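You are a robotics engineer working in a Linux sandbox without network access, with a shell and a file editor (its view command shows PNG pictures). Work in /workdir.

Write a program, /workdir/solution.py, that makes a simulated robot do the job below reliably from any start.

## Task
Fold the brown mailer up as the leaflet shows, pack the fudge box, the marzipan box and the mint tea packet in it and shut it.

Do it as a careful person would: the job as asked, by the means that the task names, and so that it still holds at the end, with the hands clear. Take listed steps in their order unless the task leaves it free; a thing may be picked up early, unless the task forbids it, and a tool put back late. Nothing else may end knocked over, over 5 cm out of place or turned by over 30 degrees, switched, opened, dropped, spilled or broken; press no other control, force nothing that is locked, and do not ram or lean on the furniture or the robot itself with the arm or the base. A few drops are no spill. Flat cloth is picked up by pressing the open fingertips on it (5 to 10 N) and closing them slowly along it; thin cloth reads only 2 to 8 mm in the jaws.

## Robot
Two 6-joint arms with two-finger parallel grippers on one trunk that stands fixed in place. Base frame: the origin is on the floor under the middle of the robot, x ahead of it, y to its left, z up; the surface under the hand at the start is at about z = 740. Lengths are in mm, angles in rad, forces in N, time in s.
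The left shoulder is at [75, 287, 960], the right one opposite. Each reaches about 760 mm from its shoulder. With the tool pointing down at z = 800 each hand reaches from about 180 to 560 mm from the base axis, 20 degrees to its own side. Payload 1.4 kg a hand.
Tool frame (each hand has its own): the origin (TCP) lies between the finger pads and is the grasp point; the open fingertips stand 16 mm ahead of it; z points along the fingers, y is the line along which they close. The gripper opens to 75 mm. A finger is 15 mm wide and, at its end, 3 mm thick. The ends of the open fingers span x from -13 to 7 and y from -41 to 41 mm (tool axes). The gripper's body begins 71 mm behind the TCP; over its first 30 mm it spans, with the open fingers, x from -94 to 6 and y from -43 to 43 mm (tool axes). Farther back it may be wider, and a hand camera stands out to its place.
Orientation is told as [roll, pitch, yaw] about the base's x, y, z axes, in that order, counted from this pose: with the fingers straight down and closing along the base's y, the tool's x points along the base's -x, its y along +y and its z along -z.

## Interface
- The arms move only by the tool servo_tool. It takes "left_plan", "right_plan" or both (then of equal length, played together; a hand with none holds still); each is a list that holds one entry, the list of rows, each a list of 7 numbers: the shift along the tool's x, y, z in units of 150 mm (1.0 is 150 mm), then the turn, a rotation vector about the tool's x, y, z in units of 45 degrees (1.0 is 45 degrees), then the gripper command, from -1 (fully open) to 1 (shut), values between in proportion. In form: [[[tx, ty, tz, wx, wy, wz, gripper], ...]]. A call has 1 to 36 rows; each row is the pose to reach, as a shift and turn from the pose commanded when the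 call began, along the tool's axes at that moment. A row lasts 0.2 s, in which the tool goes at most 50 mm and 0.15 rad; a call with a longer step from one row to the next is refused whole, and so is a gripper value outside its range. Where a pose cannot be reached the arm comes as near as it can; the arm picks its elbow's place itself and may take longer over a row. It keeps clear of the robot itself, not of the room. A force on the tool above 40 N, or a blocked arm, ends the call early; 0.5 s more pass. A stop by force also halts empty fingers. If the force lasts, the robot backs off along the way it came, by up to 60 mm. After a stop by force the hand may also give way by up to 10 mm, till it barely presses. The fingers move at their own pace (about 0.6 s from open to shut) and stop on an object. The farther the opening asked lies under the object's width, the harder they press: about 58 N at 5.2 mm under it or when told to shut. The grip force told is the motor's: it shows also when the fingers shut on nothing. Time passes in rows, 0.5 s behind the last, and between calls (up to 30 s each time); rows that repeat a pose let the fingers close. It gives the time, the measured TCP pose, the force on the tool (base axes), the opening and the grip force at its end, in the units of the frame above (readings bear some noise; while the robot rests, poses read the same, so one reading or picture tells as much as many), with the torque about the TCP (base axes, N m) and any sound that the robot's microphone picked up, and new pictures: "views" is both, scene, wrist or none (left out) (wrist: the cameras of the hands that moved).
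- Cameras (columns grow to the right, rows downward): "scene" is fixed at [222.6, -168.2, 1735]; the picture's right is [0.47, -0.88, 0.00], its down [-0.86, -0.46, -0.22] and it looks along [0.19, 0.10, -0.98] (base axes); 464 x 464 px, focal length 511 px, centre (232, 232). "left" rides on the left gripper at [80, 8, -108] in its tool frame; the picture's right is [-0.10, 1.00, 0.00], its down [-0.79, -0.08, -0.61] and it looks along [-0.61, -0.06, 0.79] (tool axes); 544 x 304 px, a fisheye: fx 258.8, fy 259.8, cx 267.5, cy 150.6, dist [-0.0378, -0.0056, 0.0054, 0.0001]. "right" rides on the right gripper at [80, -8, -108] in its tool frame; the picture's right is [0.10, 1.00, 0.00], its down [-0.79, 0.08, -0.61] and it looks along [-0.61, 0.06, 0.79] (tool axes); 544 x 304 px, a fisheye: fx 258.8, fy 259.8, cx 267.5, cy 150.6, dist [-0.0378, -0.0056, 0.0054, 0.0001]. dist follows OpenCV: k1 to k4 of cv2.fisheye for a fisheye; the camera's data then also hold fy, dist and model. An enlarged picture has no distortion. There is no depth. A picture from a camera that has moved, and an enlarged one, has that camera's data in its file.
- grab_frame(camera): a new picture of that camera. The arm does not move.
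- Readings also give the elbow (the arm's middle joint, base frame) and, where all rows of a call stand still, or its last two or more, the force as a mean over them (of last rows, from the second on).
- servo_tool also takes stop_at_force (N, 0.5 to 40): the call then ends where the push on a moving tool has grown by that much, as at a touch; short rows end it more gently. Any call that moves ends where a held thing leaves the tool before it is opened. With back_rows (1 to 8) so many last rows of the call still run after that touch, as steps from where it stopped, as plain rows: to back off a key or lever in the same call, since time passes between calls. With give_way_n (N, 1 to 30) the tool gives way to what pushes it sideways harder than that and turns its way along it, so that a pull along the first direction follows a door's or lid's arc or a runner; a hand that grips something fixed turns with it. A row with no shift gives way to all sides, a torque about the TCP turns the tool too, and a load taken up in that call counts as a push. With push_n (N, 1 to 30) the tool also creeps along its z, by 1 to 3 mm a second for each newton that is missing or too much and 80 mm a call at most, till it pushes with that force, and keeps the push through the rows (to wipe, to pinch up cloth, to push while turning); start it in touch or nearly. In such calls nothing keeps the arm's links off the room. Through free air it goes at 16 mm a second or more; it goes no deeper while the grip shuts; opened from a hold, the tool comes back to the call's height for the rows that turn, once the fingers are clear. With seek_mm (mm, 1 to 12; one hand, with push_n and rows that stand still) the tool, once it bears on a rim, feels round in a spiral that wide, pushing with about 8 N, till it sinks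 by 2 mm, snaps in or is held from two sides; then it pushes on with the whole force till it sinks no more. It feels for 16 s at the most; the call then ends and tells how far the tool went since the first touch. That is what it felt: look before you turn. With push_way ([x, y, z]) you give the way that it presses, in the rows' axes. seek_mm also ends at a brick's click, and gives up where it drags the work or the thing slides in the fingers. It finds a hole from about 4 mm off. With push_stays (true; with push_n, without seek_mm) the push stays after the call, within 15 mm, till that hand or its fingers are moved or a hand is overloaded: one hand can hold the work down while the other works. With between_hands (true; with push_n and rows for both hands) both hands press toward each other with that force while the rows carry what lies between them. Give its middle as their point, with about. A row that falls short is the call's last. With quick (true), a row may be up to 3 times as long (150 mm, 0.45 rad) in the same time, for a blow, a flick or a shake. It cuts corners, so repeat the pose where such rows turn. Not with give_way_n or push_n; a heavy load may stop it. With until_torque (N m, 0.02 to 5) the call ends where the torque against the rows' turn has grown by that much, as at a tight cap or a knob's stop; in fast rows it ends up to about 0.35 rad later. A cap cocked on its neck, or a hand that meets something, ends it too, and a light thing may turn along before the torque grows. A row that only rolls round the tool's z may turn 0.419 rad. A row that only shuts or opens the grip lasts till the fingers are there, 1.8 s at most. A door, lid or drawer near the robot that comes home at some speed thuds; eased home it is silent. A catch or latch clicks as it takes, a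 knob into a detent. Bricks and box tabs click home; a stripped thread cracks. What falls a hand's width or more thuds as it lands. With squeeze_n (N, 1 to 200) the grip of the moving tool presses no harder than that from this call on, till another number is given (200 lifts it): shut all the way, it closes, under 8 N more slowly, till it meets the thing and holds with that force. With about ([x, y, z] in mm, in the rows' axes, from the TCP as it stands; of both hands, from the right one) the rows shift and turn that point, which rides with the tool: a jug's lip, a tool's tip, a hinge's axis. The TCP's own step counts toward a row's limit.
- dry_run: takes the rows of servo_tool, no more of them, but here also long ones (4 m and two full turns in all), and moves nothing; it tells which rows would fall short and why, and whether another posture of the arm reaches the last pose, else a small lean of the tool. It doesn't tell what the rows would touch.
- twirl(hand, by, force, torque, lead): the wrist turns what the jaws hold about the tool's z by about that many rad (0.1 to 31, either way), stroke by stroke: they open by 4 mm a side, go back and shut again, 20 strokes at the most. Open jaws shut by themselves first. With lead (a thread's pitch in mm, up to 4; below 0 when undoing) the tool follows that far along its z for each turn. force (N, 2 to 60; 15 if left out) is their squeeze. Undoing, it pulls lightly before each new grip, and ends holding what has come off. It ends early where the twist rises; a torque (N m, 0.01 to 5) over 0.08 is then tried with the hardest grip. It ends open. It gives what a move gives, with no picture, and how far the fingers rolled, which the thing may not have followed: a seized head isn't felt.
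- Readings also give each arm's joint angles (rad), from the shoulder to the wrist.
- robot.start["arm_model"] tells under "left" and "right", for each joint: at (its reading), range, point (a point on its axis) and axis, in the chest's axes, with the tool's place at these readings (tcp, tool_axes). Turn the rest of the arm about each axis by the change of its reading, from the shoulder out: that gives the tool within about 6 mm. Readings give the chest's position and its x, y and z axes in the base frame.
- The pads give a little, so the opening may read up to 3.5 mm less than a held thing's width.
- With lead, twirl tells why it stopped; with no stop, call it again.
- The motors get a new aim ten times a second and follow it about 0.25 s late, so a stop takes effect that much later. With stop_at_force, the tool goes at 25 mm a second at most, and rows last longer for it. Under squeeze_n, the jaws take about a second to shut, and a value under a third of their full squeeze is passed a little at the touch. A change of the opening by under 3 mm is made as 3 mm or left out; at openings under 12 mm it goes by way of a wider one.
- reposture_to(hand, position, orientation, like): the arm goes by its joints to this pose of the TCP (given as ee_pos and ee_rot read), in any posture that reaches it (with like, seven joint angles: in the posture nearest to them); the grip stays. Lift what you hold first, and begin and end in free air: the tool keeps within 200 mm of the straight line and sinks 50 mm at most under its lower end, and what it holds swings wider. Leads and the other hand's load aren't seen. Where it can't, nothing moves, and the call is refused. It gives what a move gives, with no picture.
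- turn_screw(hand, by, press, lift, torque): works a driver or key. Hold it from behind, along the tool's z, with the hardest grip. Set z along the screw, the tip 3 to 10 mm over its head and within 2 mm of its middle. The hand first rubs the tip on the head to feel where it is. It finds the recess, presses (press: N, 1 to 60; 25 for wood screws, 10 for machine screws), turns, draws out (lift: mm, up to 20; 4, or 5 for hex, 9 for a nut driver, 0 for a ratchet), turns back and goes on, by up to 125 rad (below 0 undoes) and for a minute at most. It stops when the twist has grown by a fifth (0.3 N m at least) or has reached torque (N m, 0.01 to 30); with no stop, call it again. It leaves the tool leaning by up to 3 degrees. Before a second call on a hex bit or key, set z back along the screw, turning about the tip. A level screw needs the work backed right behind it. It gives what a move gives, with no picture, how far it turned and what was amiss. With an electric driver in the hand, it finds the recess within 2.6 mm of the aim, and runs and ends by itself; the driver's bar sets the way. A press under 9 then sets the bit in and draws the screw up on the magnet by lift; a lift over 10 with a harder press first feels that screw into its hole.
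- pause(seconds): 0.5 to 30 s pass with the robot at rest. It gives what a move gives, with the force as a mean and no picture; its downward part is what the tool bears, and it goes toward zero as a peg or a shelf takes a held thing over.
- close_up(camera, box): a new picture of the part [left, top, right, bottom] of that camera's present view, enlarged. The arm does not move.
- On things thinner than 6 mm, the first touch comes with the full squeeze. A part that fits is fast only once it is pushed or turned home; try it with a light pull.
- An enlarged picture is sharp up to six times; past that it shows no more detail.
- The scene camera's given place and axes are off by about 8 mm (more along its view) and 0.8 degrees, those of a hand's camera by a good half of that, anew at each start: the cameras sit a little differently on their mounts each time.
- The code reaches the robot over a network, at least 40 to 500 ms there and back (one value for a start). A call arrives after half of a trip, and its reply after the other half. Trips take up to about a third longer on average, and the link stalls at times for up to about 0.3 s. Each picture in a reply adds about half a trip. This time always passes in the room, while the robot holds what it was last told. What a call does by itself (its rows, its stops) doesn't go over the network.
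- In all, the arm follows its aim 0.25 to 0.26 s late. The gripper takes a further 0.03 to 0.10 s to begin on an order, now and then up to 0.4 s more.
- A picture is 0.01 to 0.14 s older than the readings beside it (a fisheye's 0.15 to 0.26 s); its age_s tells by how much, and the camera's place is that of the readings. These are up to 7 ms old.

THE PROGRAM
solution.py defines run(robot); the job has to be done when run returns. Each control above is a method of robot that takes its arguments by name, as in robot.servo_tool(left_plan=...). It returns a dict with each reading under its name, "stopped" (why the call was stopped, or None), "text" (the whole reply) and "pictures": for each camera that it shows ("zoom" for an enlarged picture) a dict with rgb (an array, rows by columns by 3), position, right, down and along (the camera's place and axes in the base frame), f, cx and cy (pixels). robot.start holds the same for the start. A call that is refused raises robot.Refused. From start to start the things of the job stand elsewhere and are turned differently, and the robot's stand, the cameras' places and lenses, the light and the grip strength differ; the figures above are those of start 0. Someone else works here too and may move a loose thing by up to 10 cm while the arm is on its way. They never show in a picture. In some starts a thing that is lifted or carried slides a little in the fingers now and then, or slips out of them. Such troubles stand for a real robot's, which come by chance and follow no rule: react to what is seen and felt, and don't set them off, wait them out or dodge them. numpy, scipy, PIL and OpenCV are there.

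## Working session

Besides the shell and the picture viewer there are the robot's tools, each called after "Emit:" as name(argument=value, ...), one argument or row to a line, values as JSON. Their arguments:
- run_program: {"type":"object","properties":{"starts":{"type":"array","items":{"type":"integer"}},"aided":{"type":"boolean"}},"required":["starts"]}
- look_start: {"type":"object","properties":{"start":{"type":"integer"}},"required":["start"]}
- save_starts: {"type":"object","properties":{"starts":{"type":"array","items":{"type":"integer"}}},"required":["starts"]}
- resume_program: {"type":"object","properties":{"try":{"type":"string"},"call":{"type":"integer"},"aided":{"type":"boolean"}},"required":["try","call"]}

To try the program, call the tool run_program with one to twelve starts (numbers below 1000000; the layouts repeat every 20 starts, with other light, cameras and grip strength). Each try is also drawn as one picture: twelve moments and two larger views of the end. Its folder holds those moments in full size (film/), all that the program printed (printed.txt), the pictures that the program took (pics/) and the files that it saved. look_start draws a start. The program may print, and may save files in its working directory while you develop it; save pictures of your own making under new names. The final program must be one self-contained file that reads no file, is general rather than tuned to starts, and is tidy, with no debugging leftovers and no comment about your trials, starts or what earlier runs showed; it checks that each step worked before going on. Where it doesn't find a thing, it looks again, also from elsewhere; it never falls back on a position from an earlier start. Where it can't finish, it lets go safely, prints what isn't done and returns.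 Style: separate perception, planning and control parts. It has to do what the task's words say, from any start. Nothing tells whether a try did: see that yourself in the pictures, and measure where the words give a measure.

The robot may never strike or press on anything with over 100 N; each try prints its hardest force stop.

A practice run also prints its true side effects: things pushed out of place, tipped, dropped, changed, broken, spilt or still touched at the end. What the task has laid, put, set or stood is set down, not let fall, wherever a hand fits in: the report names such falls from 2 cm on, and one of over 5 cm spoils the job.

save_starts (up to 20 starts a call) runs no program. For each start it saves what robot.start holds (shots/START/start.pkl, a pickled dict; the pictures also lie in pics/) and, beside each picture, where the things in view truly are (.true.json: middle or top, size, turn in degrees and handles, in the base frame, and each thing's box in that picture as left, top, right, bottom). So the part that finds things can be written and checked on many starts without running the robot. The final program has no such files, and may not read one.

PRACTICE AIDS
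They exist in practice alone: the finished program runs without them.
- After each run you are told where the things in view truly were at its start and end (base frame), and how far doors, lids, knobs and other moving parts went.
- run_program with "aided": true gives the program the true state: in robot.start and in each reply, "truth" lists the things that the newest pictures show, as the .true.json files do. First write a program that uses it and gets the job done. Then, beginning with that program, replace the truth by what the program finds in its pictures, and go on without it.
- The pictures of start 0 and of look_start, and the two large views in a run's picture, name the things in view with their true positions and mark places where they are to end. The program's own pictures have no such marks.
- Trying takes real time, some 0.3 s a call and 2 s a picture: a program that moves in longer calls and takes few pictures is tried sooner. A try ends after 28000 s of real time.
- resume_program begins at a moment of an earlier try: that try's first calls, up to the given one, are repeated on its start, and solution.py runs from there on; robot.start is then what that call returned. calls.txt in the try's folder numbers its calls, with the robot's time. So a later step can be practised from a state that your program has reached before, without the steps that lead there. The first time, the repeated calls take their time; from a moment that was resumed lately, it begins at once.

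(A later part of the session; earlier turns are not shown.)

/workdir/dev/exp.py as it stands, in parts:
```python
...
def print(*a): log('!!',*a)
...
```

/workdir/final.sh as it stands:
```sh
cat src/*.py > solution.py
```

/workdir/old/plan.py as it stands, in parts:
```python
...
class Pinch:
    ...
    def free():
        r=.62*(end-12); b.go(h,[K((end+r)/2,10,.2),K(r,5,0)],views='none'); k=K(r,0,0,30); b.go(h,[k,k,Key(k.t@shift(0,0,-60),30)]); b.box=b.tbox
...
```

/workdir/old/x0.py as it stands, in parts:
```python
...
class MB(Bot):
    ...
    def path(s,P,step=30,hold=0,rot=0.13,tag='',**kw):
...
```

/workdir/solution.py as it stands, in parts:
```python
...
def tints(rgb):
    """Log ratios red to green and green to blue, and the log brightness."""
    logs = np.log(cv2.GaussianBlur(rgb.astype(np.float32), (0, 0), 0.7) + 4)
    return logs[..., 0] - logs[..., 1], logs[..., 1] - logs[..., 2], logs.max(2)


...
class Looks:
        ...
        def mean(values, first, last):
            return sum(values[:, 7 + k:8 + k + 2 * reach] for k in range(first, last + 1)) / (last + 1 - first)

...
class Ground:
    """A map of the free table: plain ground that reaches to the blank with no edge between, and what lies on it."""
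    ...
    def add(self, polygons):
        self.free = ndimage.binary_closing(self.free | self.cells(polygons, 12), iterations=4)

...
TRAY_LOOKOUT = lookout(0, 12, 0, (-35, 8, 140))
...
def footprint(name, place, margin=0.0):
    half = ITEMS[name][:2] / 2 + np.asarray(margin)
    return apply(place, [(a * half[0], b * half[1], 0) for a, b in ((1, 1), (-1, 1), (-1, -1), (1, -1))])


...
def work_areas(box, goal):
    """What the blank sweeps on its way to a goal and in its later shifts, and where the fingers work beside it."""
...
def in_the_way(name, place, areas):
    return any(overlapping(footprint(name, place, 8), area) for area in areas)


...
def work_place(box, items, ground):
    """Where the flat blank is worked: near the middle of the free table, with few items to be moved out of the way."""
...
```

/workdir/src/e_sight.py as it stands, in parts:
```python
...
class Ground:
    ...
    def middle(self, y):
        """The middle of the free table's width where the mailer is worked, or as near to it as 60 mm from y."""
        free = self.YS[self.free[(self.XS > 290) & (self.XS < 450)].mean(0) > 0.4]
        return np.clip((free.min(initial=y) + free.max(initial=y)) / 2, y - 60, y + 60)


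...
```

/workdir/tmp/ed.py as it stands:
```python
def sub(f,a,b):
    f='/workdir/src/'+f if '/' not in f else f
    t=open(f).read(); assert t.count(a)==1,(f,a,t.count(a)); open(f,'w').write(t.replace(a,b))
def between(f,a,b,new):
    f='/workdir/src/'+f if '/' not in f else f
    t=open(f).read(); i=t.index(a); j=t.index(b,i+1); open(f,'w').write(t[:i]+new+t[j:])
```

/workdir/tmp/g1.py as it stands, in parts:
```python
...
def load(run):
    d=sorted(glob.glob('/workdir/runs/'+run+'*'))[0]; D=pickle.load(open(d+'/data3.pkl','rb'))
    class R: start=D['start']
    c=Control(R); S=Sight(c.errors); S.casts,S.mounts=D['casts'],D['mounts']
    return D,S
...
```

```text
truly, parts that move: brown mailer left outer wall turns from 90 (shut) to 0 (open) degrees: -0 at the start, -0 to 90.4 on the way, 89.6 at the end; brown mailer left back ear turns from 90 (shut) to 0 (open) degrees: 0 at the start, 0 to 152.8 on the way, 89.5 at the end; brown mailer left wall top turns from 90 (shut) to 0 (open) degrees: 0 at the start, 0 to 82 on the way, 82 at the end; brown mailer back wall turns from 90 (shut) to 0 (open) degrees: -0 at the start, -0 to 92.3 on the way, 90.8 at the end; brown mailer left front ear turns from 90 (shut) to 0 (open) degrees: -0 at the start, -13.7 to 144.7 on the way, 89.5 at the end; brown mailer front wall turns from 90 (shut) to 0 (open) degrees: 0 at the start, 0 to 142.9 on the way, 89.3 at the end; brown mailer left inner wall turns from 90 (shut) to 0 (open) degrees: 0 at the start, 0 to 111 on the way, 97.3 at the end; brown mailer right front ear turns from 90 (shut) to 0 (open) degrees: -0 at the start, -13.7 to 141.5 on the way, 89.5 at the end
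The mailer is folded, packed and shut.

start 103: the program ran to its end; ended at 823 s after 314 calls; force stops 0; side effects: none; picture: runs/161_start103/film.png
truly, at the start (base frame, mm): brown mailer middle [354.0, 169.0, 741.0], turned -89.0 degrees; fudge box middle [526.0, 356.0, 749.0], turned -118.0 degrees; brown mailer inside top [358.0, 169.0, 743.0], turned -89.0 degrees; marzipan box middle [283.0, -158.0, 749.0], turned 78.0 degrees; mint tea packet middle [540.0, -65.0, 749.0], turned 156.0 degrees; brown mailer left front ear middle [262.0, 283.0, 741.0], turned to -0.0 degrees (shut 90.0, open 0.0); brown mailer left outer wall middle [351.0, 294.0, 741.0], turned to -0.0 degrees (shut 90.0, open 0.0); brown mailer left wall top middle [350.0, 329.0, 741.0], turned to 0.0 degrees (shut 90.0, open 0.0); brown mailer right inner wall middle [359.0, -25.0, 741.0], turned to 0.0 degrees (shut 90.0, open 0.0); brown mailer front wall middle [264.0, 167.0, 741.0], turned to 0.0 degrees (shut 90.0, open 0.0); brown mailer right front ear middle [268.0, 51.0, 741.0], turned to -0.0 degrees (shut 90.0, open 0.0); brown mailer right wall top middle [358.0, 9.0, 741.0], turned to 0.0 degrees (shut 90.0, open 0.0); brown mailer left inner wall middle [349.0, 363.0, 741.0], turned to 0.0 degrees (shut 90.0, open 0.0); brown mailer right outer wall middle [357.0, 44.0, 741.0], turned to -0.0 degrees (shut 90.0, open 0.0); brown mailer left back ear middle [440.0, 287.0, 741.0], turned to 0.0 degrees (shut 90.0, open 0.0); brown mailer back wall middle [445.0, 171.0, 741.0], turned to -0.0 degrees (shut 90.0, open 0.0)
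truly, at the end (base frame, mm): brown mailer middle [353.0, 27.0, 741.0], turned -90.0 degrees; brown mailer right wall top middle [353.0, -64.0, 805.0], turned to 80.5 degrees (shut 90.0, open 0.0); brown mailer left wall top middle [353.0, 117.0, 805.0], turned to 79.4 degrees (shut 90.0, open 0.0); long slat middle [411.0, -253.0, 770.0], turned -180.0 degrees; brown mailer right outer wall middle [353.0, -67.0, 773.0], turned to 89.6 degrees (shut 90.0, open 0.0); brown mailer left outer wall middle [353.0, 120.0, 773.0], turned to 89.7 degrees (shut 90.0, open 0.0); brown mailer right inner wall middle [353.0, -60.0, 775.0], turned to 98.8 degrees (shut 90.0, open 0.0); brown mailer left inner wall middle [353.0, 113.0, 775.0], turned to 99.8 degrees (shut 90.0, open 0.0); short slat middle [411.0, -293.0, 770.0], turned -180.0 degrees; long slat middle [411.0, -333.0, 770.0], turned -180.0 degrees; slat stand middle [411.0, -313.0, 752.0], turned -90.0 degrees; brown mailer lid middle [353.0, 27.0, 802.0], turned to 91.5 degrees (shut 90.0, open 0.0); short slat middle [411.0, -373.0, 770.0], turned -180.0 degrees; brown mailer front wall middle [293.0, 27.0, 773.0], turned to 89.3 degrees (shut 90.0, open 0.0); brown mailer tuck flap middle [296.0, 27.0, 772.0], turned to 88.1 degrees (shut 90.0, open 0.0); waste strainer middle [311.0, 581.0, 765.0], turned -90.0 degrees
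truly, parts that move: brown mailer left front ear turns from 90 (shut) to 0 (open) degrees: -0 at the start, -16.6 to 143.8 on the way, 89.5 at the end; brown mailer left outer wall turns from 90 (shut) to 0 (open) degrees: -0 at the start, -0 to 90.4 on the way, 89.7 at the end; brown mailer left wall top turns from 90 (shut) to 0 (open) degrees: 0 at the start, 0 to 81.7 on the way, 79.4 at the end; brown mailer right inner wall turns from 90 (shut) to 0 (open) degrees: 0 at the start, 0 to 106.1 on the way, 98.8 at the end; brown mailer front wall turns from 90 (shut) to 0 (open) degrees: 0 at the start, 0 to 143.9 on the way, 89.3 at the end; brown mailer right front ear turns from 90 (shut) to 0 (open) degrees: -0 at the start, -16.6 to 141.7 on the way, 89.5 at the end; brown mailer right wall top turns from 90 (shut) to 0 (open) degrees: 0 at the start, 0 to 98.9 on the way, 80.5 at the end; brown mailer left inner wall turns from 90 (shut) to 0 (open) degrees: 0 at the start, 0 to 111.3 on the way, 99.8 at the end
The mailer is folded, packed and shut.

start 104: the program ran to its end; ended at 1078 s after 371 calls; force stops 0; side effects: none; picture: runs/161_start104/film.png
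truly, at the start (base frame, mm): brown mailer middle [273.0, -35.0, 741.0], turned -98.0 degrees; fudge box middle [462.0, 206.0, 749.0], turned -149.0 degrees; brown mailer inside top [277.0, -36.0, 743.0], turned -98.0 degrees; marzipan box middle [268.0, -323.0, 749.0], turned 18.0 degrees; mint tea packet middle [535.0, -264.0, 749.0], turned -9.0 degrees; long slat middle [361.0, -403.0, 770.0], turned -180.0 degrees; short slat middle [361.0, -443.0, 770.0], turned -180.0 degrees; brown mailer right back ear middle [346.0, -162.0, 741.0], turned to 0.0 degrees (shut 90.0, open 0.0); brown mailer right inner wall middle [247.0, -227.0, 741.0], turned to 0.0 degrees (shut 90.0, open 0.0); brown mailer left outer wall middle [289.0, 89.0, 741.0], turned to -0.0 degrees (shut 90.0, open 0.0); brown mailer right lid wing middle [437.0, -163.0, 741.0], turned to 0.0 degrees (shut 90.0, open 0.0); long slat middle [361.0, -483.0, 770.0], turned -180.0 degrees; brown mailer front wall middle [183.0, -23.0, 741.0], turned to 0.0 degrees (shut 90.0, open 0.0); brown mailer right wall top middle [251.0, -193.0, 741.0], turned to 0.0 degrees (shut 90.0, open 0.0); brown mailer left front ear middle [200.0, 92.0, 741.0], turned to -0.0 degrees (shut 90.0, open 0.0); slat stand middle [361.0, -463.0, 752.0], turned -90.0 degrees
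truly, at the end (base frame, mm): brown mailer middle [358.0, 24.0, 741.0], turned -88.0 degrees; brown mailer left wall top middle [355.0, 115.0, 805.0], turned to 80.5 degrees (shut 90.0, open 0.0); brown mailer right wall top middle [361.0, -66.0, 805.0], turned to 79.7 degrees (shut 90.0, open 0.0); brown mailer left outer wall middle [355.0, 118.0, 773.0], turned to 89.6 degrees (shut 90.0, open 0.0); brown mailer right outer wall middle [361.0, -69.0, 773.0], turned to 89.6 degrees (shut 90.0, open 0.0); brown mailer left inner wall middle [355.0, 111.0, 775.0], turned to 98.8 degrees (shut 90.0, open 0.0); brown mailer right inner wall middle [361.0, -62.0, 775.0], turned to 99.6 degrees (shut 90.0, open 0.0); brown mailer right lid wing middle [362.0, -55.0, 779.0], turned to 97.1 degrees (shut 90.0, open 0.0); thumb screw middle [351.0, 431.0, 779.0], turned -90.0 degrees; brown mailer lid middle [359.0, 24.0, 802.0], turned to 91.5 degrees (shut 90.0, open 0.0); waste strainer middle [261.0, 431.0, 765.0], turned -90.0 degrees; long slat middle [361.0, -403.0, 770.0], turned -180.0 degrees; brown mailer front wall middle [299.0, 22.0, 773.0], turned to 89.3 degrees (shut 90.0, open 0.0); brown mailer tuck flap middle [302.0, 23.0, 772.0], turned to 88.1 degrees (shut 90.0, open 0.0); waste cover middle [441.0, 431.0, 765.0], turned -90.0 degrees; short slat middle [361.0, -443.0, 770.0], turned -180.0 degrees
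truly, parts that move: brown mailer right back ear turns from 90 (shut) to 0 (open) degrees: 0 at the start, 0 to 152.1 on the way, 89.5 at the end; brown mailer right inner wall turns from 90 (shut) to 0 (open) degrees: 0 at the start, 0 to 110.8 on the way, 99.6 at the end; brown mailer left outer wall turns from 90 (shut) to 0 (open) degrees: -0 at the start, -0 to 90.4 on the way, 89.6 at the end; brown mailer right lid wing turns from 90 (shut) to 0 (open) degrees: 0 at the start, 0 to 165.3 on the way, 97.1 at the end; brown mailer front wall turns from 90 (shut) to 0 (open) degrees: 0 at the start, 0 to 143 on the way, 89.3 at the end; brown mailer right wall top turns from 90 (shut) to 0 (open) degrees: 0 at the start, 0 to 81.9 on the way, 79.7 at the end; brown mailer left front ear turns from 90 (shut) to 0 (open) degrees: -0 at the start, -13.9 to 140.7 on the way, 89.5 at the end; brown mailer left inner wall turns from 90 (shut) to 0 (open) degrees: 0 at the start, 0 to 108.2 on the way, 98.8 at the end
putting the fudge box aside: it is not in the hand
The mailer is folded, packed and shut.

start 105: the program ran to its end; ended at 796 s after 302 calls; force stops 0; side effects: none; picture: runs/161_start105/film.png
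truly, at the start (base frame, mm): brown mailer middle [386.0, 24.0, 741.0], turned -97.0 degrees; fudge box middle [598.0, 234.0, 749.0], turned -13.0 degrees; brown mailer inside top [390.0, 23.0, 743.0], turned -97.0 degrees; marzipan box middle [415.0, -254.0, 749.0], turned -15.0 degrees; mint tea packet middle [544.0, -218.0, 749.0], turned 103.0 degrees; brown mailer right inner wall middle [362.0, -169.0, 741.0], turned to 0.0 degrees (shut 90.0, open 0.0); brown mailer right wall top middle [366.0, -135.0, 741.0], turned to 0.0 degrees (shut 90.0, open 0.0); brown mailer left front ear middle [313.0, 151.0, 741.0], turned to -0.0 degrees (shut 90.0, open 0.0); brown mailer front wall middle [297.0, 35.0, 741.0], turned to 0.0 degrees (shut 90.0, open 0.0); brown mailer right outer wall middle [370.0, -100.0, 741.0], turned to -0.0 degrees (shut 90.0, open 0.0); brown mailer left outer wall middle [402.0, 148.0, 741.0], turned to -0.0 degrees (shut 90.0, open 0.0); brown mailer right front ear middle [283.0, -80.0, 741.0], turned to -0.0 degrees (shut 90.0, open 0.0); brown mailer left wall top middle [407.0, 183.0, 741.0], turned to 0.0 degrees (shut 90.0, open 0.0); brown mailer right back ear middle [460.0, -103.0, 741.0], turned to 0.0 degrees (shut 90.0, open 0.0); brown mailer left inner wall middle [411.0, 217.0, 741.0], turned to 0.0 degrees (shut 90.0, open 0.0); brown mailer left back ear middle [490.0, 128.0, 741.0], turned to 0.0 degrees (shut 90.0, open 0.0)
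truly, at the end (base frame, mm): brown mailer middle [351.0, 27.0, 741.0], turned -87.0 degrees; brown mailer left wall top middle [346.0, 117.0, 805.0], turned to 84.3 degrees (shut 90.0, open 0.0); brown mailer right wall top middle [357.0, -63.0, 805.0], turned to 80.9 degrees (shut 90.0, open 0.0); brown mailer left outer wall middle [346.0, 120.0, 773.0], turned to 89.6 degrees (shut 90.0, open 0.0); brown mailer right outer wall middle [357.0, -67.0, 773.0], turned to 89.6 degrees (shut 90.0, open 0.0); brown mailer left inner wall middle [346.0, 113.0, 774.0], turned to 95.0 degrees (shut 90.0, open 0.0); brown mailer right inner wall middle [356.0, -60.0, 775.0], turned to 98.3 degrees (shut 90.0, open 0.0); brown mailer lid middle [352.0, 27.0, 802.0], turned to 91.5 degrees (shut 90.0, open 0.0); brown mailer front wall middle [292.0, 23.0, 773.0], turned to 89.3 degrees (shut 90.0, open 0.0); long slat middle [461.0, -353.0, 770.0], turned -180.0 degrees; short slat middle [461.0, -393.0, 770.0], turned -180.0 degrees; waste strainer middle [361.0, 481.0, 765.0], turned -90.0 degrees; thumb screw middle [451.0, 481.0, 779.0], turned -90.0 degrees; slat stand middle [461.0, -413.0, 752.0], turned -90.0 degrees; long slat middle [461.0, -433.0, 770.0], turned -180.0 degrees; short slat middle [461.0, -473.0, 770.0], turned -180.0 degrees
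truly, parts that move: brown mailer right inner wall turns from 90 (shut) to 0 (open) degrees: 0 at the start, 0 to 106.7 on the way, 98.3 at the end; brown mailer right wall top turns from 90 (shut) to 0 (open) degrees: 0 at the start, 0 to 95.1 on the way, 80.9 at the end; brown mailer left front ear turns from 90 (shut) to 0 (open) degrees: -0 at the start, -12.7 to 140.4 on the way, 89.5 at the end; brown mailer front wall turns from 90 (shut) to 0 (open) degrees: 0 at the start, 0 to 142.4 on the way, 89.3 at the end; brown mailer right outer wall turns from 90 (shut) to 0 (open) degrees: -0 at the start, -0 to 90.4 on the way, 89.6 at the end; brown mailer left outer wall turns from 90 (shut) to 0 (open) degrees: -0 at the start, -0 to 90.4 on the way, 89.6 at the end; brown mailer right front ear turns from 90 (shut) to 0 (open) degrees: -0 at the start, -12.7 to 141.8 on the way, 89.5 at the end; brown mailer left wall top turns from 90 (shut) to 0 (open) degrees: 0 at the start, 0 to 86.1 on the way, 84.3 at the end
The mailer is folded, packed and shut.

start 106: the program ran to its end; ended at 843 s after 315 calls; force stops 0; side effects: none; picture: runs/161_start106/film.png
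truly, at the start (base frame, mm): brown mailer middle [379.0, 117.0, 741.0], turned -91.0 degrees; fudge box middle [489.0, 316.0, 749.0], turned -178.0 degrees; brown mailer inside top [383.0, 117.0, 743.0], turned -91.0 degrees; marzipan box middle [330.0, -158.0, 749.0], turned -39.0 degrees; mint tea packet middle [574.0, -136.0, 749.0], turned 32.0 degrees; brown mailer right front ear middle [287.0, 3.0, 741.0], turned to -0.0 degrees (shut 90.0, open 0.0); brown mailer right wall top middle [376.0, -43.0, 741.0], turned to 0.0 degrees (shut 90.0, open 0.0); brown mailer right inner wall middle [375.0, -77.0, 741.0], turned to 0.0 degrees (shut 90.0, open 0.0); brown mailer front wall middle [289.0, 119.0, 741.0], turned to 0.0 degrees (shut 90.0, open 0.0); brown mailer right outer wall middle [376.0, -8.0, 741.0], turned to -0.0 degrees (shut 90.0, open 0.0); brown mailer left front ear middle [292.0, 235.0, 741.0], turned to -0.0 degrees (shut 90.0, open 0.0); brown mailer left outer wall middle [381.0, 242.0, 741.0], turned to -0.0 degrees (shut 90.0, open 0.0); brown mailer left wall top middle [382.0, 277.0, 741.0], turned to 0.0 degrees (shut 90.0, open 0.0); brown mailer left inner wall middle [383.0, 311.0, 741.0], turned to 0.0 degrees (shut 90.0, open 0.0); brown mailer right back ear middle [466.0, -1.0, 741.0], turned to 0.0 degrees (shut 90.0, open 0.0); brown mailer back wall middle [469.0, 115.0, 741.0], turned to -0.0 degrees (shut 90.0, open 0.0)
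truly, at the end (base frame, mm): brown mailer middle [351.0, 26.0, 741.0], turned -90.0 degrees; brown mailer left wall top middle [351.0, 116.0, 805.0], turned to 79.6 degrees (shut 90.0, open 0.0); brown mailer right wall top middle [352.0, -64.0, 805.0], turned to 81.1 degrees (shut 90.0, open 0.0); brown mailer left outer wall middle [351.0, 120.0, 773.0], turned to 89.7 degrees (shut 90.0, open 0.0); brown mailer left inner wall middle [351.0, 113.0, 775.0], turned to 99.7 degrees (shut 90.0, open 0.0); brown mailer right outer wall middle [352.0, -67.0, 773.0], turned to 89.6 degrees (shut 90.0, open 0.0); brown mailer left lid wing middle [352.0, 107.0, 779.0], turned to 94.4 degrees (shut 90.0, open 0.0); brown mailer right inner wall middle [352.0, -60.0, 775.0], turned to 98.2 degrees (shut 90.0, open 0.0); brown mailer right lid wing middle [353.0, -53.0, 779.0], turned to 95.8 degrees (shut 90.0, open 0.0); long slat middle [411.0, -303.0, 770.0], turned -180.0 degrees; short slat middle [411.0, -343.0, 770.0], turned -180.0 degrees; brown mailer lid middle [352.0, 26.0, 802.0], turned to 91.5 degrees (shut 90.0, open 0.0); brown mailer front wall middle [292.0, 26.0, 773.0], turned to 89.3 degrees (shut 90.0, open 0.0); brown mailer tuck flap middle [295.0, 26.0, 772.0], turned to 88.1 degrees (shut 90.0, open 0.0); long slat middle [411.0, -383.0, 770.0], turned -180.0 degrees; slat stand middle [411.0, -363.0, 752.0], turned -90.0 degrees
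truly, parts that move: brown mailer right front ear turns from 90 (shut) to 0 (open) degrees: -0 at the start, -13.3 to 140.1 on the way, 89.5 at the end; brown mailer right wall top turns from 90 (shut) to 0 (open) degrees: 0 at the start, 0 to 97.6 on the way, 81.1 at the end; brown mailer right inner wall turns from 90 (shut) to 0 (open) degrees: 0 at the start, 0 to 107 on the way, 98.2 at the end; brown mailer front wall turns from 90 (shut) to 0 (open) degrees: 0 at the start, 0 to 142.7 on the way, 89.3 at the end; brown mailer right outer wall turns from 90 (shut) to 0 (open) degrees: -0 at the start, -0 to 90.4 on the way, 89.6 at the end; brown mailer left front ear turns from 90 (shut) to 0 (open) degrees: -0 at the start, -13.3 to 141.8 on the way, 89.5 at the end; brown mailer left outer wall turns from 90 (shut) to 0 (open) degrees: -0 at the start, -0 to 90.4 on the way, 89.7 at the end; brown mailer left wall top turns from 90 (shut) to 0 (open) degrees: 0 at the start, 0 to 80.9 on the way, 79.6 at the end
The mailer is folded, packed and shut.

start 107: the program ran to its end; ended at 1033 s after 356 calls; force stops 0; side effects: none; picture: runs/161_start107/film.png
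truly, at the start (base frame, mm): brown mailer middle [377.0, -80.0, 741.0], turned -100.0 degrees; fudge box middle [580.0, 123.0, 749.0], turned 114.0 degrees; brown mailer inside top [381.0, -81.0, 743.0], turned -100.0 degrees; marzipan box middle [288.0, -367.0, 749.0], turned 175.0 degrees; mint tea packet middle [508.0, -307.0, 749.0], turned 89.0 degrees; waste bowl middle [311.0, 471.0, 780.0], turned -90.0 degrees; waste strainer middle [311.0, 381.0, 765.0], turned -90.0 degrees; thumb screw middle [401.0, 381.0, 779.0], turned -90.0 degrees; brown mailer right inner wall middle [343.0, -271.0, 741.0], turned to 0.0 degrees (shut 90.0, open 0.0); brown mailer right wall top middle [349.0, -238.0, 741.0], turned to 0.0 degrees (shut 90.0, open 0.0); waste gasket middle [401.0, 471.0, 765.0], turned -90.0 degrees; brown mailer right outer wall middle [355.0, -203.0, 741.0], turned to -0.0 degrees (shut 90.0, open 0.0); brown mailer right front ear middle [269.0, -179.0, 741.0], turned to -0.0 degrees (shut 90.0, open 0.0); brown mailer right back ear middle [445.0, -210.0, 741.0], turned to 0.0 degrees (shut 90.0, open 0.0); long slat middle [411.0, -453.0, 770.0], turned -180.0 degrees; waste cover middle [491.0, 381.0, 765.0], turned -90.0 degrees
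truly, at the end (base frame, mm): brown mailer middle [355.0, 24.0, 741.0], turned -89.0 degrees; brown mailer left wall top middle [354.0, 114.0, 805.0], turned to 80.8 degrees (shut 90.0, open 0.0); brown mailer right wall top middle [356.0, -66.0, 805.0], turned to 77.6 degrees (shut 90.0, open 0.0); brown mailer left outer wall middle [354.0, 117.0, 773.0], turned to 89.6 degrees (shut 90.0, open 0.0); brown mailer left inner wall middle [354.0, 110.0, 775.0], turned to 98.5 degrees (shut 90.0, open 0.0); brown mailer right outer wall middle [356.0, -70.0, 773.0], turned to 89.7 degrees (shut 90.0, open 0.0); brown mailer right inner wall middle [356.0, -63.0, 775.0], turned to 101.6 degrees (shut 90.0, open 0.0); waste strainer middle [311.0, 381.0, 765.0], turned -90.0 degrees; thumb screw middle [401.0, 381.0, 779.0], turned -90.0 degrees; brown mailer lid middle [356.0, 24.0, 802.0], turned to 91.5 degrees (shut 90.0, open 0.0); brown mailer front wall middle [296.0, 23.0, 773.0], turned to 89.3 degrees (shut 90.0, open 0.0); waste bowl middle [311.0, 471.0, 780.0], turned -90.0 degrees; waste cover middle [491.0, 381.0, 765.0], turned -90.0 degrees; brown mailer back wall middle [414.0, 25.0, 773.0], turned to 90.8 degrees (shut 90.0, open 0.0); waste gasket middle [401.0, 471.0, 765.0], turned -90.0 degrees; long slat middle [411.0, -453.0, 770.0], turned -180.0 degrees
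truly, parts that move: brown mailer right inner wall turns from 90 (shut) to 0 (open) degrees: 0 at the start, 0 to 111.7 on the way, 101.6 at the end; brown mailer right wall top turns from 90 (shut) to 0 (open) degrees: 0 at the start, 0 to 80.2 on the way, 77.6 at the end; brown mailer right outer wall turns from 90 (shut) to 0 (open) degrees: -0 at the start, -0 to 90.4 on the way, 89.7 at the end; brown mailer right front ear turns from 90 (shut) to 0 (open) degrees: -0 at the start, -14.4 to 141.4 on the way, 89.5 at the end; brown mailer right back ear turns from 90 (shut) to 0 (open) degrees: 0 at the start, 0 to 155.1 on the way, 89.5 at the end; brown mailer left inner wall turns from 90 (shut) to 0 (open) degrees: 0 at the start, 0 to 107 on the way, 98.5 at the end; brown mailer left front ear turns from 90 (shut) to 0 (open) degrees: -0 at the start, -14.4 to 144.2 on the way, 89.5 at the end; brown mailer left wall top turns from 90 (shut) to 0 (open) degrees: 0 at the start, 0 to 99.3 on the way, 80.8 at the end
packing the fudge box: it is not where it was
packing the fudge box: it is not where it was
The mailer is folded, packed and shut.

start 108: the program ran to its end; ended at 871 s after 322 calls; force stops 0; side effects: none; picture: runs/161_start108/film.png
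truly, at the start (base frame, mm): brown mailer middle [378.0, 103.0, 741.0], turned -75.0 degrees; fudge box middle [491.0, 356.0, 749.0], turned -148.0 degrees; brown mailer inside top [382.0, 104.0, 743.0], turned -75.0 degrees; marzipan box middle [360.0, -174.0, 749.0], turned 133.0 degrees; mint tea packet middle [566.0, -54.0, 749.0], turned -12.0 degrees; brown mailer right front ear middle [323.0, -32.0, 741.0], turned to -0.0 degrees (shut 90.0, open 0.0); brown mailer front wall middle [291.0, 79.0, 741.0], turned to 0.0 degrees (shut 90.0, open 0.0); brown mailer right outer wall middle [411.0, -17.0, 741.0], turned to -0.0 degrees (shut 90.0, open 0.0); brown mailer right wall top middle [420.0, -51.0, 741.0], turned to 0.0 degrees (shut 90.0, open 0.0); brown mailer right inner wall middle [430.0, -84.0, 741.0], turned to 0.0 degrees (shut 90.0, open 0.0); brown mailer left outer wall middle [345.0, 224.0, 741.0], turned to -0.0 degrees (shut 90.0, open 0.0); brown mailer left wall top middle [336.0, 258.0, 741.0], turned to -0.0 degrees (shut 90.0, open 0.0); brown mailer left inner wall middle [326.0, 291.0, 741.0], turned to -0.0 degrees (shut 90.0, open 0.0); brown mailer left front ear middle [261.0, 192.0, 741.0], turned to -0.0 degrees (shut 90.0, open 0.0); brown mailer left back ear middle [433.0, 239.0, 741.0], turned to 0.0 degrees (shut 90.0, open 0.0); brown mailer right back ear middle [495.0, 15.0, 742.0], turned to -0.0 degrees (shut 90.0, open 0.0)
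truly, at the end (base frame, mm): brown mailer middle [347.0, 24.0, 741.0], turned -89.0 degrees; brown mailer left wall top middle [345.0, 114.0, 805.0], turned to 80.0 degrees (shut 90.0, open 0.0); brown mailer right wall top middle [349.0, -67.0, 805.0], turned to 80.2 degrees (shut 90.0, open 0.0); long slat middle [411.0, -253.0, 770.0], turned -180.0 degrees; brown mailer left outer wall middle [345.0, 117.0, 773.0], turned to 89.6 degrees (shut 90.0, open 0.0); brown mailer right outer wall middle [349.0, -70.0, 773.0], turned to 89.6 degrees (shut 90.0, open 0.0); brown mailer left inner wall middle [345.0, 110.0, 775.0], turned to 99.3 degrees (shut 90.0, open 0.0); brown mailer right inner wall middle [349.0, -63.0, 775.0], turned to 99.0 degrees (shut 90.0, open 0.0); short slat middle [411.0, -293.0, 770.0], turned -180.0 degrees; long slat middle [411.0, -333.0, 770.0], turned -180.0 degrees; slat stand middle [411.0, -313.0, 752.0], turned -90.0 degrees; brown mailer lid middle [348.0, 24.0, 802.0], turned to 91.5 degrees (shut 90.0, open 0.0); short slat middle [411.0, -373.0, 770.0], turned -180.0 degrees; brown mailer front wall middle [288.0, 22.0, 773.0], turned to 89.3 degrees (shut 90.0, open 0.0); brown mailer tuck flap middle [291.0, 22.0, 772.0], turned to 88.1 degrees (shut 90.0, open 0.0); waste strainer middle [311.0, 581.0, 765.0], turned -90.0 degrees
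truly, parts that move: brown mailer right front ear turns from 90 (shut) to 0 (open) degrees: -0 at the start, -15.3 to 141.6 on the way, 89.5 at the end; brown mailer front wall turns from 90 (shut) to 0 (open) degrees: 0 at the start, 0 to 143.5 on the way, 89.3 at the end; brown mailer right outer wall turns from 90 (shut) to 0 (open) degrees: -0 at the start, -0 to 90.4 on the way, 89.6 at the end; brown mailer right wall top turns from 90 (shut) to 0 (open) degrees: 0 at the start, 0 to 98.8 on the way, 80.2 at the end; brown mailer right inner wall turns from 90 (shut) to 0 (open) degrees: 0 at the start, 0 to 107.2 on the way, 99 at the end; brown mailer left outer wall turns from 90 (shut) to 0 (open) degrees: -0 at the start, -0 to 90.4 on the way, 89.6 at the end; brown mailer left wall top turns from 90 (shut) to 0 (open) degrees: -0 at the start, -0 to 80.6 on the way, 80 at the end; brown mailer left inner wall turns from 90 (shut) to 0 (open) degrees: -0 at the start, -0 to 112.2 on the way, 99.3 at the end
The mailer is folded, packed and shut.

start 117: the program ran to its end; ended at 882 s after 313 calls; force stops 0; side effects: none; picture: runs/161_start117/film.png
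truly, at the start (base frame, mm): brown mailer middle [408.0, -32.0, 741.0], turned -55.0 degrees; fudge box middle [329.0, 349.0, 749.0], turned 2.0 degrees; brown mailer inside top [411.0, -30.0, 743.0], turned -55.0 degrees; marzipan box middle [629.0, -128.0, 749.0], turned 79.0 degrees; mint tea packet middle [623.0, -234.0, 749.0], turned -176.0 degrees; brown mailer right front ear middle [401.0, -178.0, 741.0], turned to -0.0 degrees (shut 90.0, open 0.0); brown mailer front wall middle [334.0, -83.0, 741.0], turned to 0.0 degrees (shut 90.0, open 0.0); long slat middle [411.0, -303.0, 770.0], turned -180.0 degrees; brown mailer right outer wall middle [479.0, -134.0, 741.0], turned to -0.0 degrees (shut 90.0, open 0.0); brown mailer right wall top middle [499.0, -163.0, 741.0], turned to 0.0 degrees (shut 90.0, open 0.0); short slat middle [411.0, -343.0, 770.0], turned -180.0 degrees; brown mailer right inner wall middle [519.0, -191.0, 741.0], turned to 0.0 degrees (shut 90.0, open 0.0); brown mailer left wall top middle [316.0, 99.0, 741.0], turned to 0.0 degrees (shut 90.0, open 0.0); brown mailer left inner wall middle [297.0, 127.0, 741.0], turned to 0.0 degrees (shut 90.0, open 0.0); brown mailer left front ear middle [268.0, 12.0, 741.0], turned to -0.0 degrees (shut 90.0, open 0.0); brown mailer left outer wall middle [336.0, 71.0, 741.0], turned to -0.0 degrees (shut 90.0, open 0.0)
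truly, at the end (base frame, mm): brown mailer middle [347.0, 28.0, 741.0], turned -88.0 degrees; brown mailer left wall top middle [344.0, 118.0, 805.0], turned to 79.3 degrees (shut 90.0, open 0.0); brown mailer right wall top middle [350.0, -63.0, 805.0], turned to 81.2 degrees (shut 90.0, open 0.0); brown mailer left outer wall middle [343.0, 121.0, 773.0], turned to 89.7 degrees (shut 90.0, open 0.0); brown mailer right outer wall middle [350.0, -66.0, 773.0], turned to 89.6 degrees (shut 90.0, open 0.0); brown mailer left inner wall middle [344.0, 114.0, 775.0], turned to 99.9 degrees (shut 90.0, open 0.0); brown mailer right inner wall middle [349.0, -59.0, 775.0], turned to 98.1 degrees (shut 90.0, open 0.0); brown mailer right lid wing middle [350.0, -51.0, 779.0], turned to 97.8 degrees (shut 90.0, open 0.0); long slat middle [414.0, -286.0, 770.0], turned 179.0 degrees; short slat middle [413.0, -326.0, 770.0], turned 179.0 degrees; brown mailer lid middle [347.0, 28.0, 802.0], turned to 91.5 degrees (shut 90.0, open 0.0); long slat middle [412.0, -365.0, 770.0], turned 179.0 degrees; slat stand middle [413.0, -345.0, 752.0], turned -91.0 degrees; brown mailer front wall middle [287.0, 26.0, 773.0], turned to 89.3 degrees (shut 90.0, open 0.0); brown mailer tuck flap middle [290.0, 26.0, 772.0], turned to 88.1 degrees (shut 90.0, open 0.0); brown mailer back wall middle [405.0, 30.0, 773.0], turned to 90.8 degrees (shut 90.0, open 0.0)
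truly, parts that move: brown mailer right front ear turns from 90 (shut) to 0 (open) degrees: -0 at the start, -15 to 140.4 on the way, 89.5 at the end; brown mailer front wall turns from 90 (shut) to 0 (open) degrees: 0 at the start, 0 to 143.5 on the way, 89.3 at the end; brown mailer right outer wall turns from 90 (shut) to 0 (open) degrees: -0 at the start, -0 to 90.4 on the way, 89.6 at the end; brown mailer right wall top turns from 90 (shut) to 0 (open) degrees: 0 at the start, 0 to 97.8 on the way, 81.2 at the end; brown mailer right inner wall turns from 90 (shut) to 0 (open) degrees: 0 at the start, 0 to 107.7 on the way, 98.1 at the end; brown mailer left wall top turns from 90 (shut) to 0 (open) degrees: 0 at the start, 0 to 80.5 on the way, 79.3 at the end; brown mailer left inner wall turns from 90 (shut) to 0 (open) degrees: 0 at the start, 0 to 109.3 on the way, 99.9 at the end; brown mailer left front ear turns from 90 (shut) to 0 (open) degrees: -0 at the start, -15 to 140.5 on the way, 89.5 at the end
The mailer is folded, packed and shut.
```

```bash
cd /workdir; cat src/*.py | cmp - solution.py && echo "solution.py = final build"; ls runs/161_start117 runs/161_start117/film; ls runs/161_start117/pics | tail -5; head -5 runs/161_start117/calls.txt; python3 - <<'E'
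import cv2,glob,numpy as np
rows=[]
for d in sorted(glob.glob('/workdir/runs/161_start*')):
    fs=sorted(glob.glob(d+'/film/*.png')); ims=[]
    for f in (fs[-3],fs[-1]):
        im=cv2.resize(cv2.imread(f)[:,120:520],None,fx=.7,fy=.7,interpolation=cv2.INTER_AREA); cv2.putText(im,d[-3:]+' '+f.split('/')[-1][3:-4],(3,14),0,.5,(0,0,255),2); ims.append(im)
    rows.append(np.vstack(ims))
cv2.imwrite('/workdir/tmp/a.png',np.vstack([np.hstack(rows[:5]),np.hstack(rows[5:])]))
E
```

```text
solution.py = final build
runs/161_start117:
calls.txt
film
film.png
pics
printed.txt
solution.py

runs/161_start117/film:
00_0s.png
01_37s.png
02_63s.png
03_103s.png
04_153s.png
05_201s.png
06_284s.png
07_354s.png
08_489s.png
09_682s.png
10_758s.png
11_882s.png
362_left.png
362_right.json
362_right.png
364_left.json
364_left.png
1 2.7 s servo_tool
2 5.2 s servo_tool
3 8.7 s servo_tool
4 11.4 s servo_tool
5 16.1 s servo_tool
```

View /workdir/tmp/a.png

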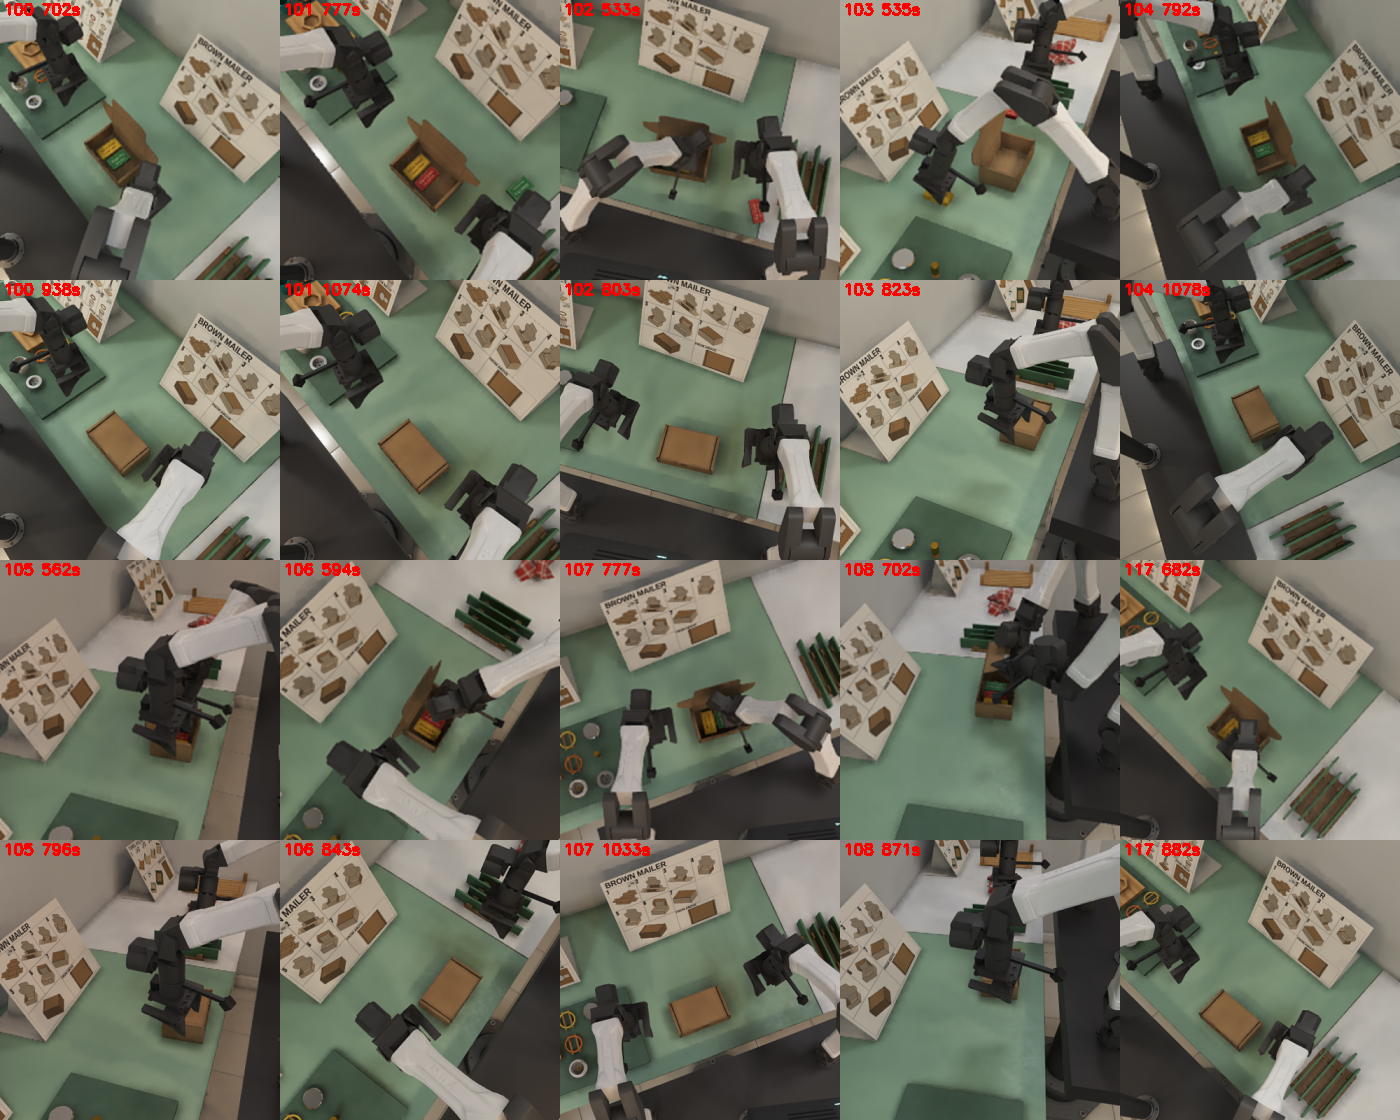

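```bash
cd /workdir; cat > tmp/inside.py <<'E'
import sys,glob,json,cv2,numpy as np
sys.path.insert(0,'/workdir')
import solution as S
# the last look into the tray of each try, and the last wrist picture
tiles=[]
for d in sorted(glob.glob('/workdir/runs/%s_start*'%sys.argv[1])):
    best=None
    for f in sorted(glob.glob(d+'/pics/*.json')):
        if 'true' in f or 'scene' in f: continue
        j=json.load(open(f)); p=j['position']; a=j['along']
        if 950<p[2]<1010 and a[2]<-0.85 and abs(a[1])<0.2 and abs(p[1]-30)<130:
            im=cv2.imread(f[:-5]+'.png'); r,y,l=S.tints(im[...,::-1])
            n=min(((r>0.75)&(y<0.4)).sum(),((y>0.95)&(r<0.4)&(r>-0.1)).sum(),((r<-0.4)&(y>0.25)).sum())
            if best is None or n>150 or n>best[0]: best=(n,im,f)
    im=best[1][:,90:454].copy() if best else np.zeros((304,364,3),np.uint8)
    cv2.putText(im,d.split('start')[-1]+' '+(best[2].split('/')[-1][:-5] if best else ''),(3,16),0,.6,(0,255,255),2); tiles.append(cv2.resize(im,None,fx=.75,fy=.75,interpolation=cv2.INTER_AREA))
while len(tiles)%5: tiles.append(0*tiles[0])
cv2.imwrite('/workdir/tmp/a.png',np.vstack([np.hstack(tiles[i:i+5]) for i in range(0,len(tiles),5)]))
E
python3 tmp/inside.py 161; python3 - <<'E'
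import cv2,glob,numpy as np
fs=sorted(glob.glob('/workdir/runs/161_start117/film/*.png'))[4:]
ims=[]
for f in fs:
    im=cv2.resize(cv2.imread(f)[200:400,320:520],None,fx=1.5,fy=1.5); cv2.putText(im,f.split('/')[-1][:-4],(3,14),0,.5,(0,0,255),2); cv2.line(im,(240,0),(240,300),(255,0,0),1); ims.append(im)
cv2.imwrite('/workdir/tmp/b.png',np.vstack([np.hstack(ims[i:i+4]) for i in (0,4)]))
E
```

```text
(no output)
```

View /workdir/tmp/a.png

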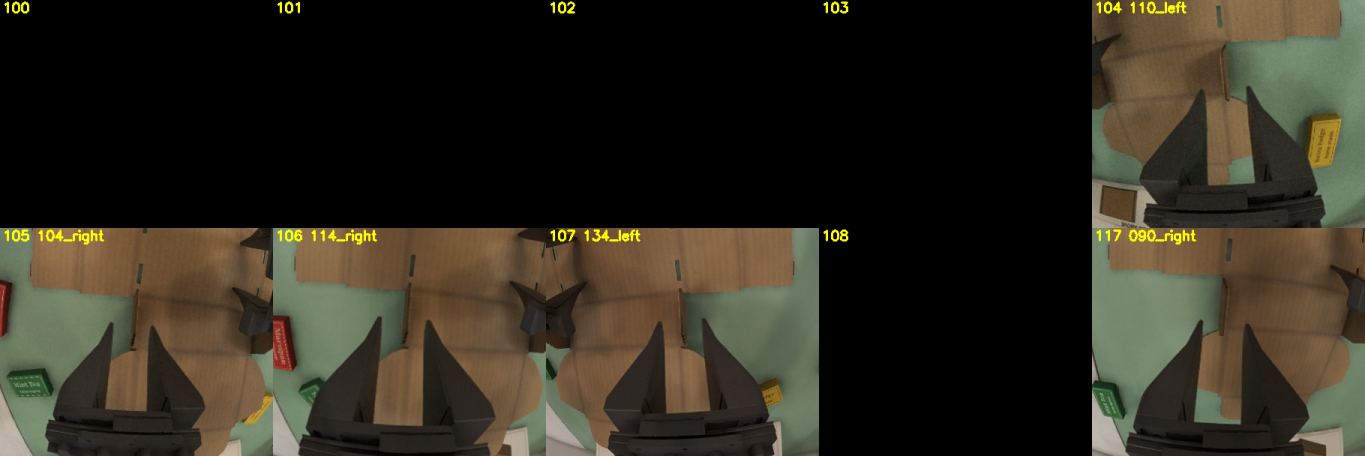

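View /workdir/tmp/b.png

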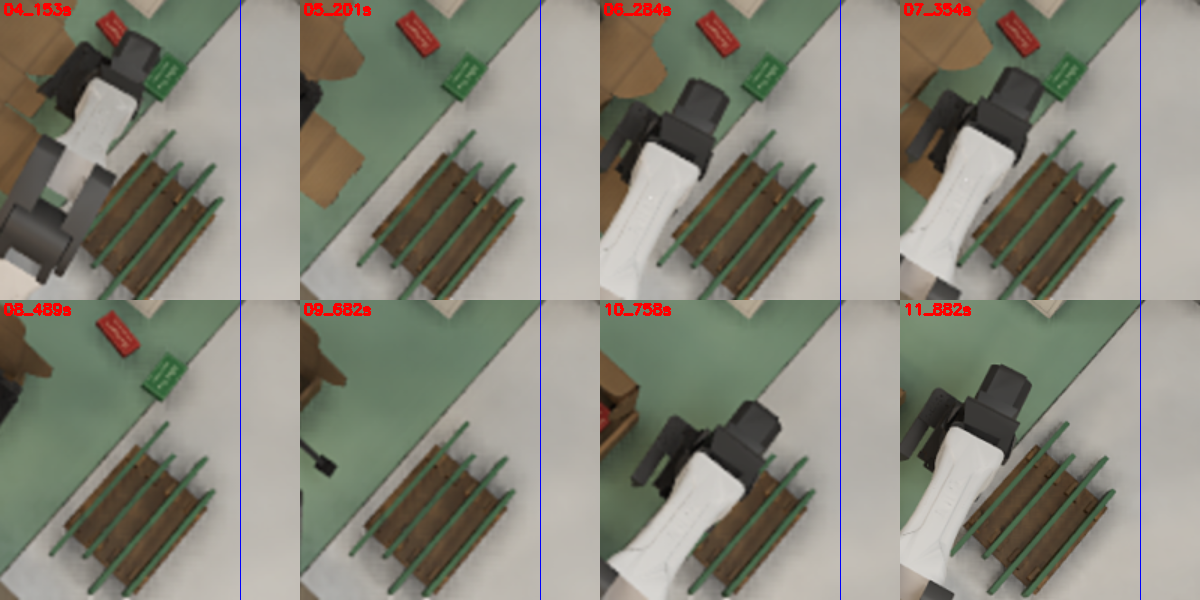

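```bash
cd /workdir; cat > tmp/inside.py <<'E'
import sys,glob,json,cv2,numpy as np
sys.path.insert(0,'/workdir')
import solution as S
tiles=[]
for d in sorted(glob.glob('/workdir/runs/%s_start*'%sys.argv[1])):
    best=None
    for f in sorted(glob.glob(d+'/pics/*.json')):
        if 'true' in f or 'scene' in f: continue
        j=json.load(open(f)); p=np.array(j['position']); a=np.array(j['along'])
        want=S.TRAY_LOOKOUT.t[:3,:3]@np.array([-.61,0,.79]); z=(S.TRAY_LOOKOUT.t@[80,0,-108,1])[2]+740
        if a@want>0.98 and abs(p[2]-z)<25 and -110<p[1]<170 and int(f.split('/')[-1][:3])>150: best=f
    im=cv2.imread(best[:-5]+'.png')[:,90:454].copy() if best else np.zeros((304,364,3),np.uint8)
    cv2.putText(im,d.split('start')[-1]+' '+(best.split('/')[-1][:-5] if best else ''),(3,16),0,.6,(0,255,255),2); tiles.append(cv2.resize(im,None,fx=.7,fy=.7,interpolation=cv2.INTER_AREA))
while len(tiles)%5: tiles.append(0*tiles[0])
cv2.imwrite('/workdir/tmp/a.png',np.vstack([np.hstack(tiles[i:i+5]) for i in range(0,len(tiles),5)]))
E
python3 tmp/inside.py 161; cat > tmp/mid.py <<'E'
import sys,glob,json,pickle,numpy as np
sys.path.insert(0,'/workdir')
import solution as S
seen={}
for f in sorted(glob.glob('/workdir/runs/1[4-9]*_start*/state3.pkl'))[::-1]:
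    n=int(f.split('start')[1].split('/')[0]); st=pickle.load(open(f,'rb'))[0]
    if st['stage']==0 and st.get('ground') is not None and len(st['items'])==3 and len(seen.setdefault(n%20,[]))<2: seen[n%20].append((n,st))
for L in sorted(seen):
    slat=max([t['centre'][1] for f in glob.glob(f'/workdir/shots/{L}/pics/*.true.json') for t in json.load(open(f))['things'] if 'slat' in t['name']]+[-999])
    o=''
    for n,st in seen[L]:
        g=S.Ground.__new__(S.Ground); g.free=st['ground']; g.add([S.footprint(*i) for i in st['items'].items()])
        fr=g.YS[g.free[(g.XS>290)&(g.XS<450)].mean(0)>0.4]; y=st['frame'][1,3]
        goal=S.work_place(st['frame'],st['items'],g); A=S.work_areas(st['frame'],goal)
        o+=' | free %d..%d mid %d goal %d moves %d'%(fr.min(),fr.max(),(fr.min()+fr.max())/2,goal[1,3],sum(S.in_the_way(k,p,A) for k,p in st['items'].items()))
    print(L,'y %d slat %d'%(y,slat),o)
E
python3 tmp/mid.py
```

```text
0 y -48 slat -403  | free -340..270 mid -35 goal 5 moves 0 | free -340..270 mid -35 goal 5 moves 0
1 y 35 slat -999  | free -290..330 mid 20 goal 50 moves 1 | free -290..330 mid 20 goal 40 moves 1
2 y 42 slat -999  | free -235..375 mid 70 goal 70 moves 0 | free -235..375 mid 70 goal 70 moves 0
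3 y 169 slat -999  | free -185..425 mid 120 goal 120 moves 2 | free -185..425 mid 120 goal 120 moves 2
4 y -32 slat -999  | free -335..275 mid -30 goal -30 moves 1
5 y 21 slat -353  | free -290..320 mid 15 goal 35 moves 0
6 y 119 slat -999  | free -235..375 mid 70 goal 70 moves 1
7 y -74 slat -453  | free -380..230 mid -75 goal -60 moves 0
8 y 105 slat -999  | free -195..430 mid 117 goal 120 moves 1 | free -195..425 mid 115 goal 120 moves 1
9 y 110 slat -999  | free -235..370 mid 67 goal 67 moves 1
10 y 124 slat -999  | free -235..375 mid 70 goal 70 moves 0
11 y 6 slat -999  | free -285..320 mid 17 goal 17 moves 0 | free -285..320 mid 17 goal 17 moves 0
12 y 98 slat -999  | free -235..375 mid 70 goal 80 moves 0
13 y 96 slat -303  | free -260..370 mid 55 goal 55 moves 1
14 y 1 slat -999  | free -335..275 mid -30 goal -30 moves 1
15 y 113 slat -999  | free -235..375 mid 70 goal 70 moves 2
16 y 8 slat -999  | free -335..275 mid -30 goal -30 moves 2
17 y -31 slat -343  | free -270..380 mid 55 goal 27 moves 0 | free -235..380 mid 72 goal 28 moves 0
18 y 16 slat -343  | free -240..370 mid 65 goal 65 moves 0 | free -240..375 mid 67 goal 67 moves 0
19 y 91 slat -999  | free -240..375 mid 67 goal 77 moves 1 | free -240..370 mid 65 goal 85 moves 1
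```

View /workdir/tmp/a.png

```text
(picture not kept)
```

```bash
cd /workdir; cp solution.py old/solution_161.py; python3 - <<'E'
import sys; sys.path.insert(0,'tmp')
from ed import sub
sub('e_sight.py','''        """The middle of the free table's width where the mailer is worked, or as near to it as 60 mm from y."""''','''        """The middle of the free table's width where the mailer is worked, but no more than 110 mm from y."""''')
sub('e_sight.py',"y - 60, y + 60)","y - 110, y + 110)")
E
sh final.sh; diff old/solution_161.py solution.py; python3 tmp/mid.py | cut -c1-110 | awk '{printf "%s:%s  ", $1, $12} END{print ""}'
```

```text
658c658
<         """The middle of the free table's width where the mailer is worked, or as near to it as 60 mm from y."""
---
>         """The middle of the free table's width where the mailer is worked, but no more than 110 mm from y."""
660c660
<         return np.clip((free.min(initial=y) + free.max(initial=y)) / 2, y - 60, y + 60)
---
>         return np.clip((free.min(initial=y) + free.max(initial=y)) / 2, y - 110, y + 110)
0:5  1:50  2:70  3:120  4:-30  5:35  6:70  7:-60  8:120  9:67  10:70  11:17  12:80  13:55  14:-30  15:70  16:-30  17:55  18:65  19:77  
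```

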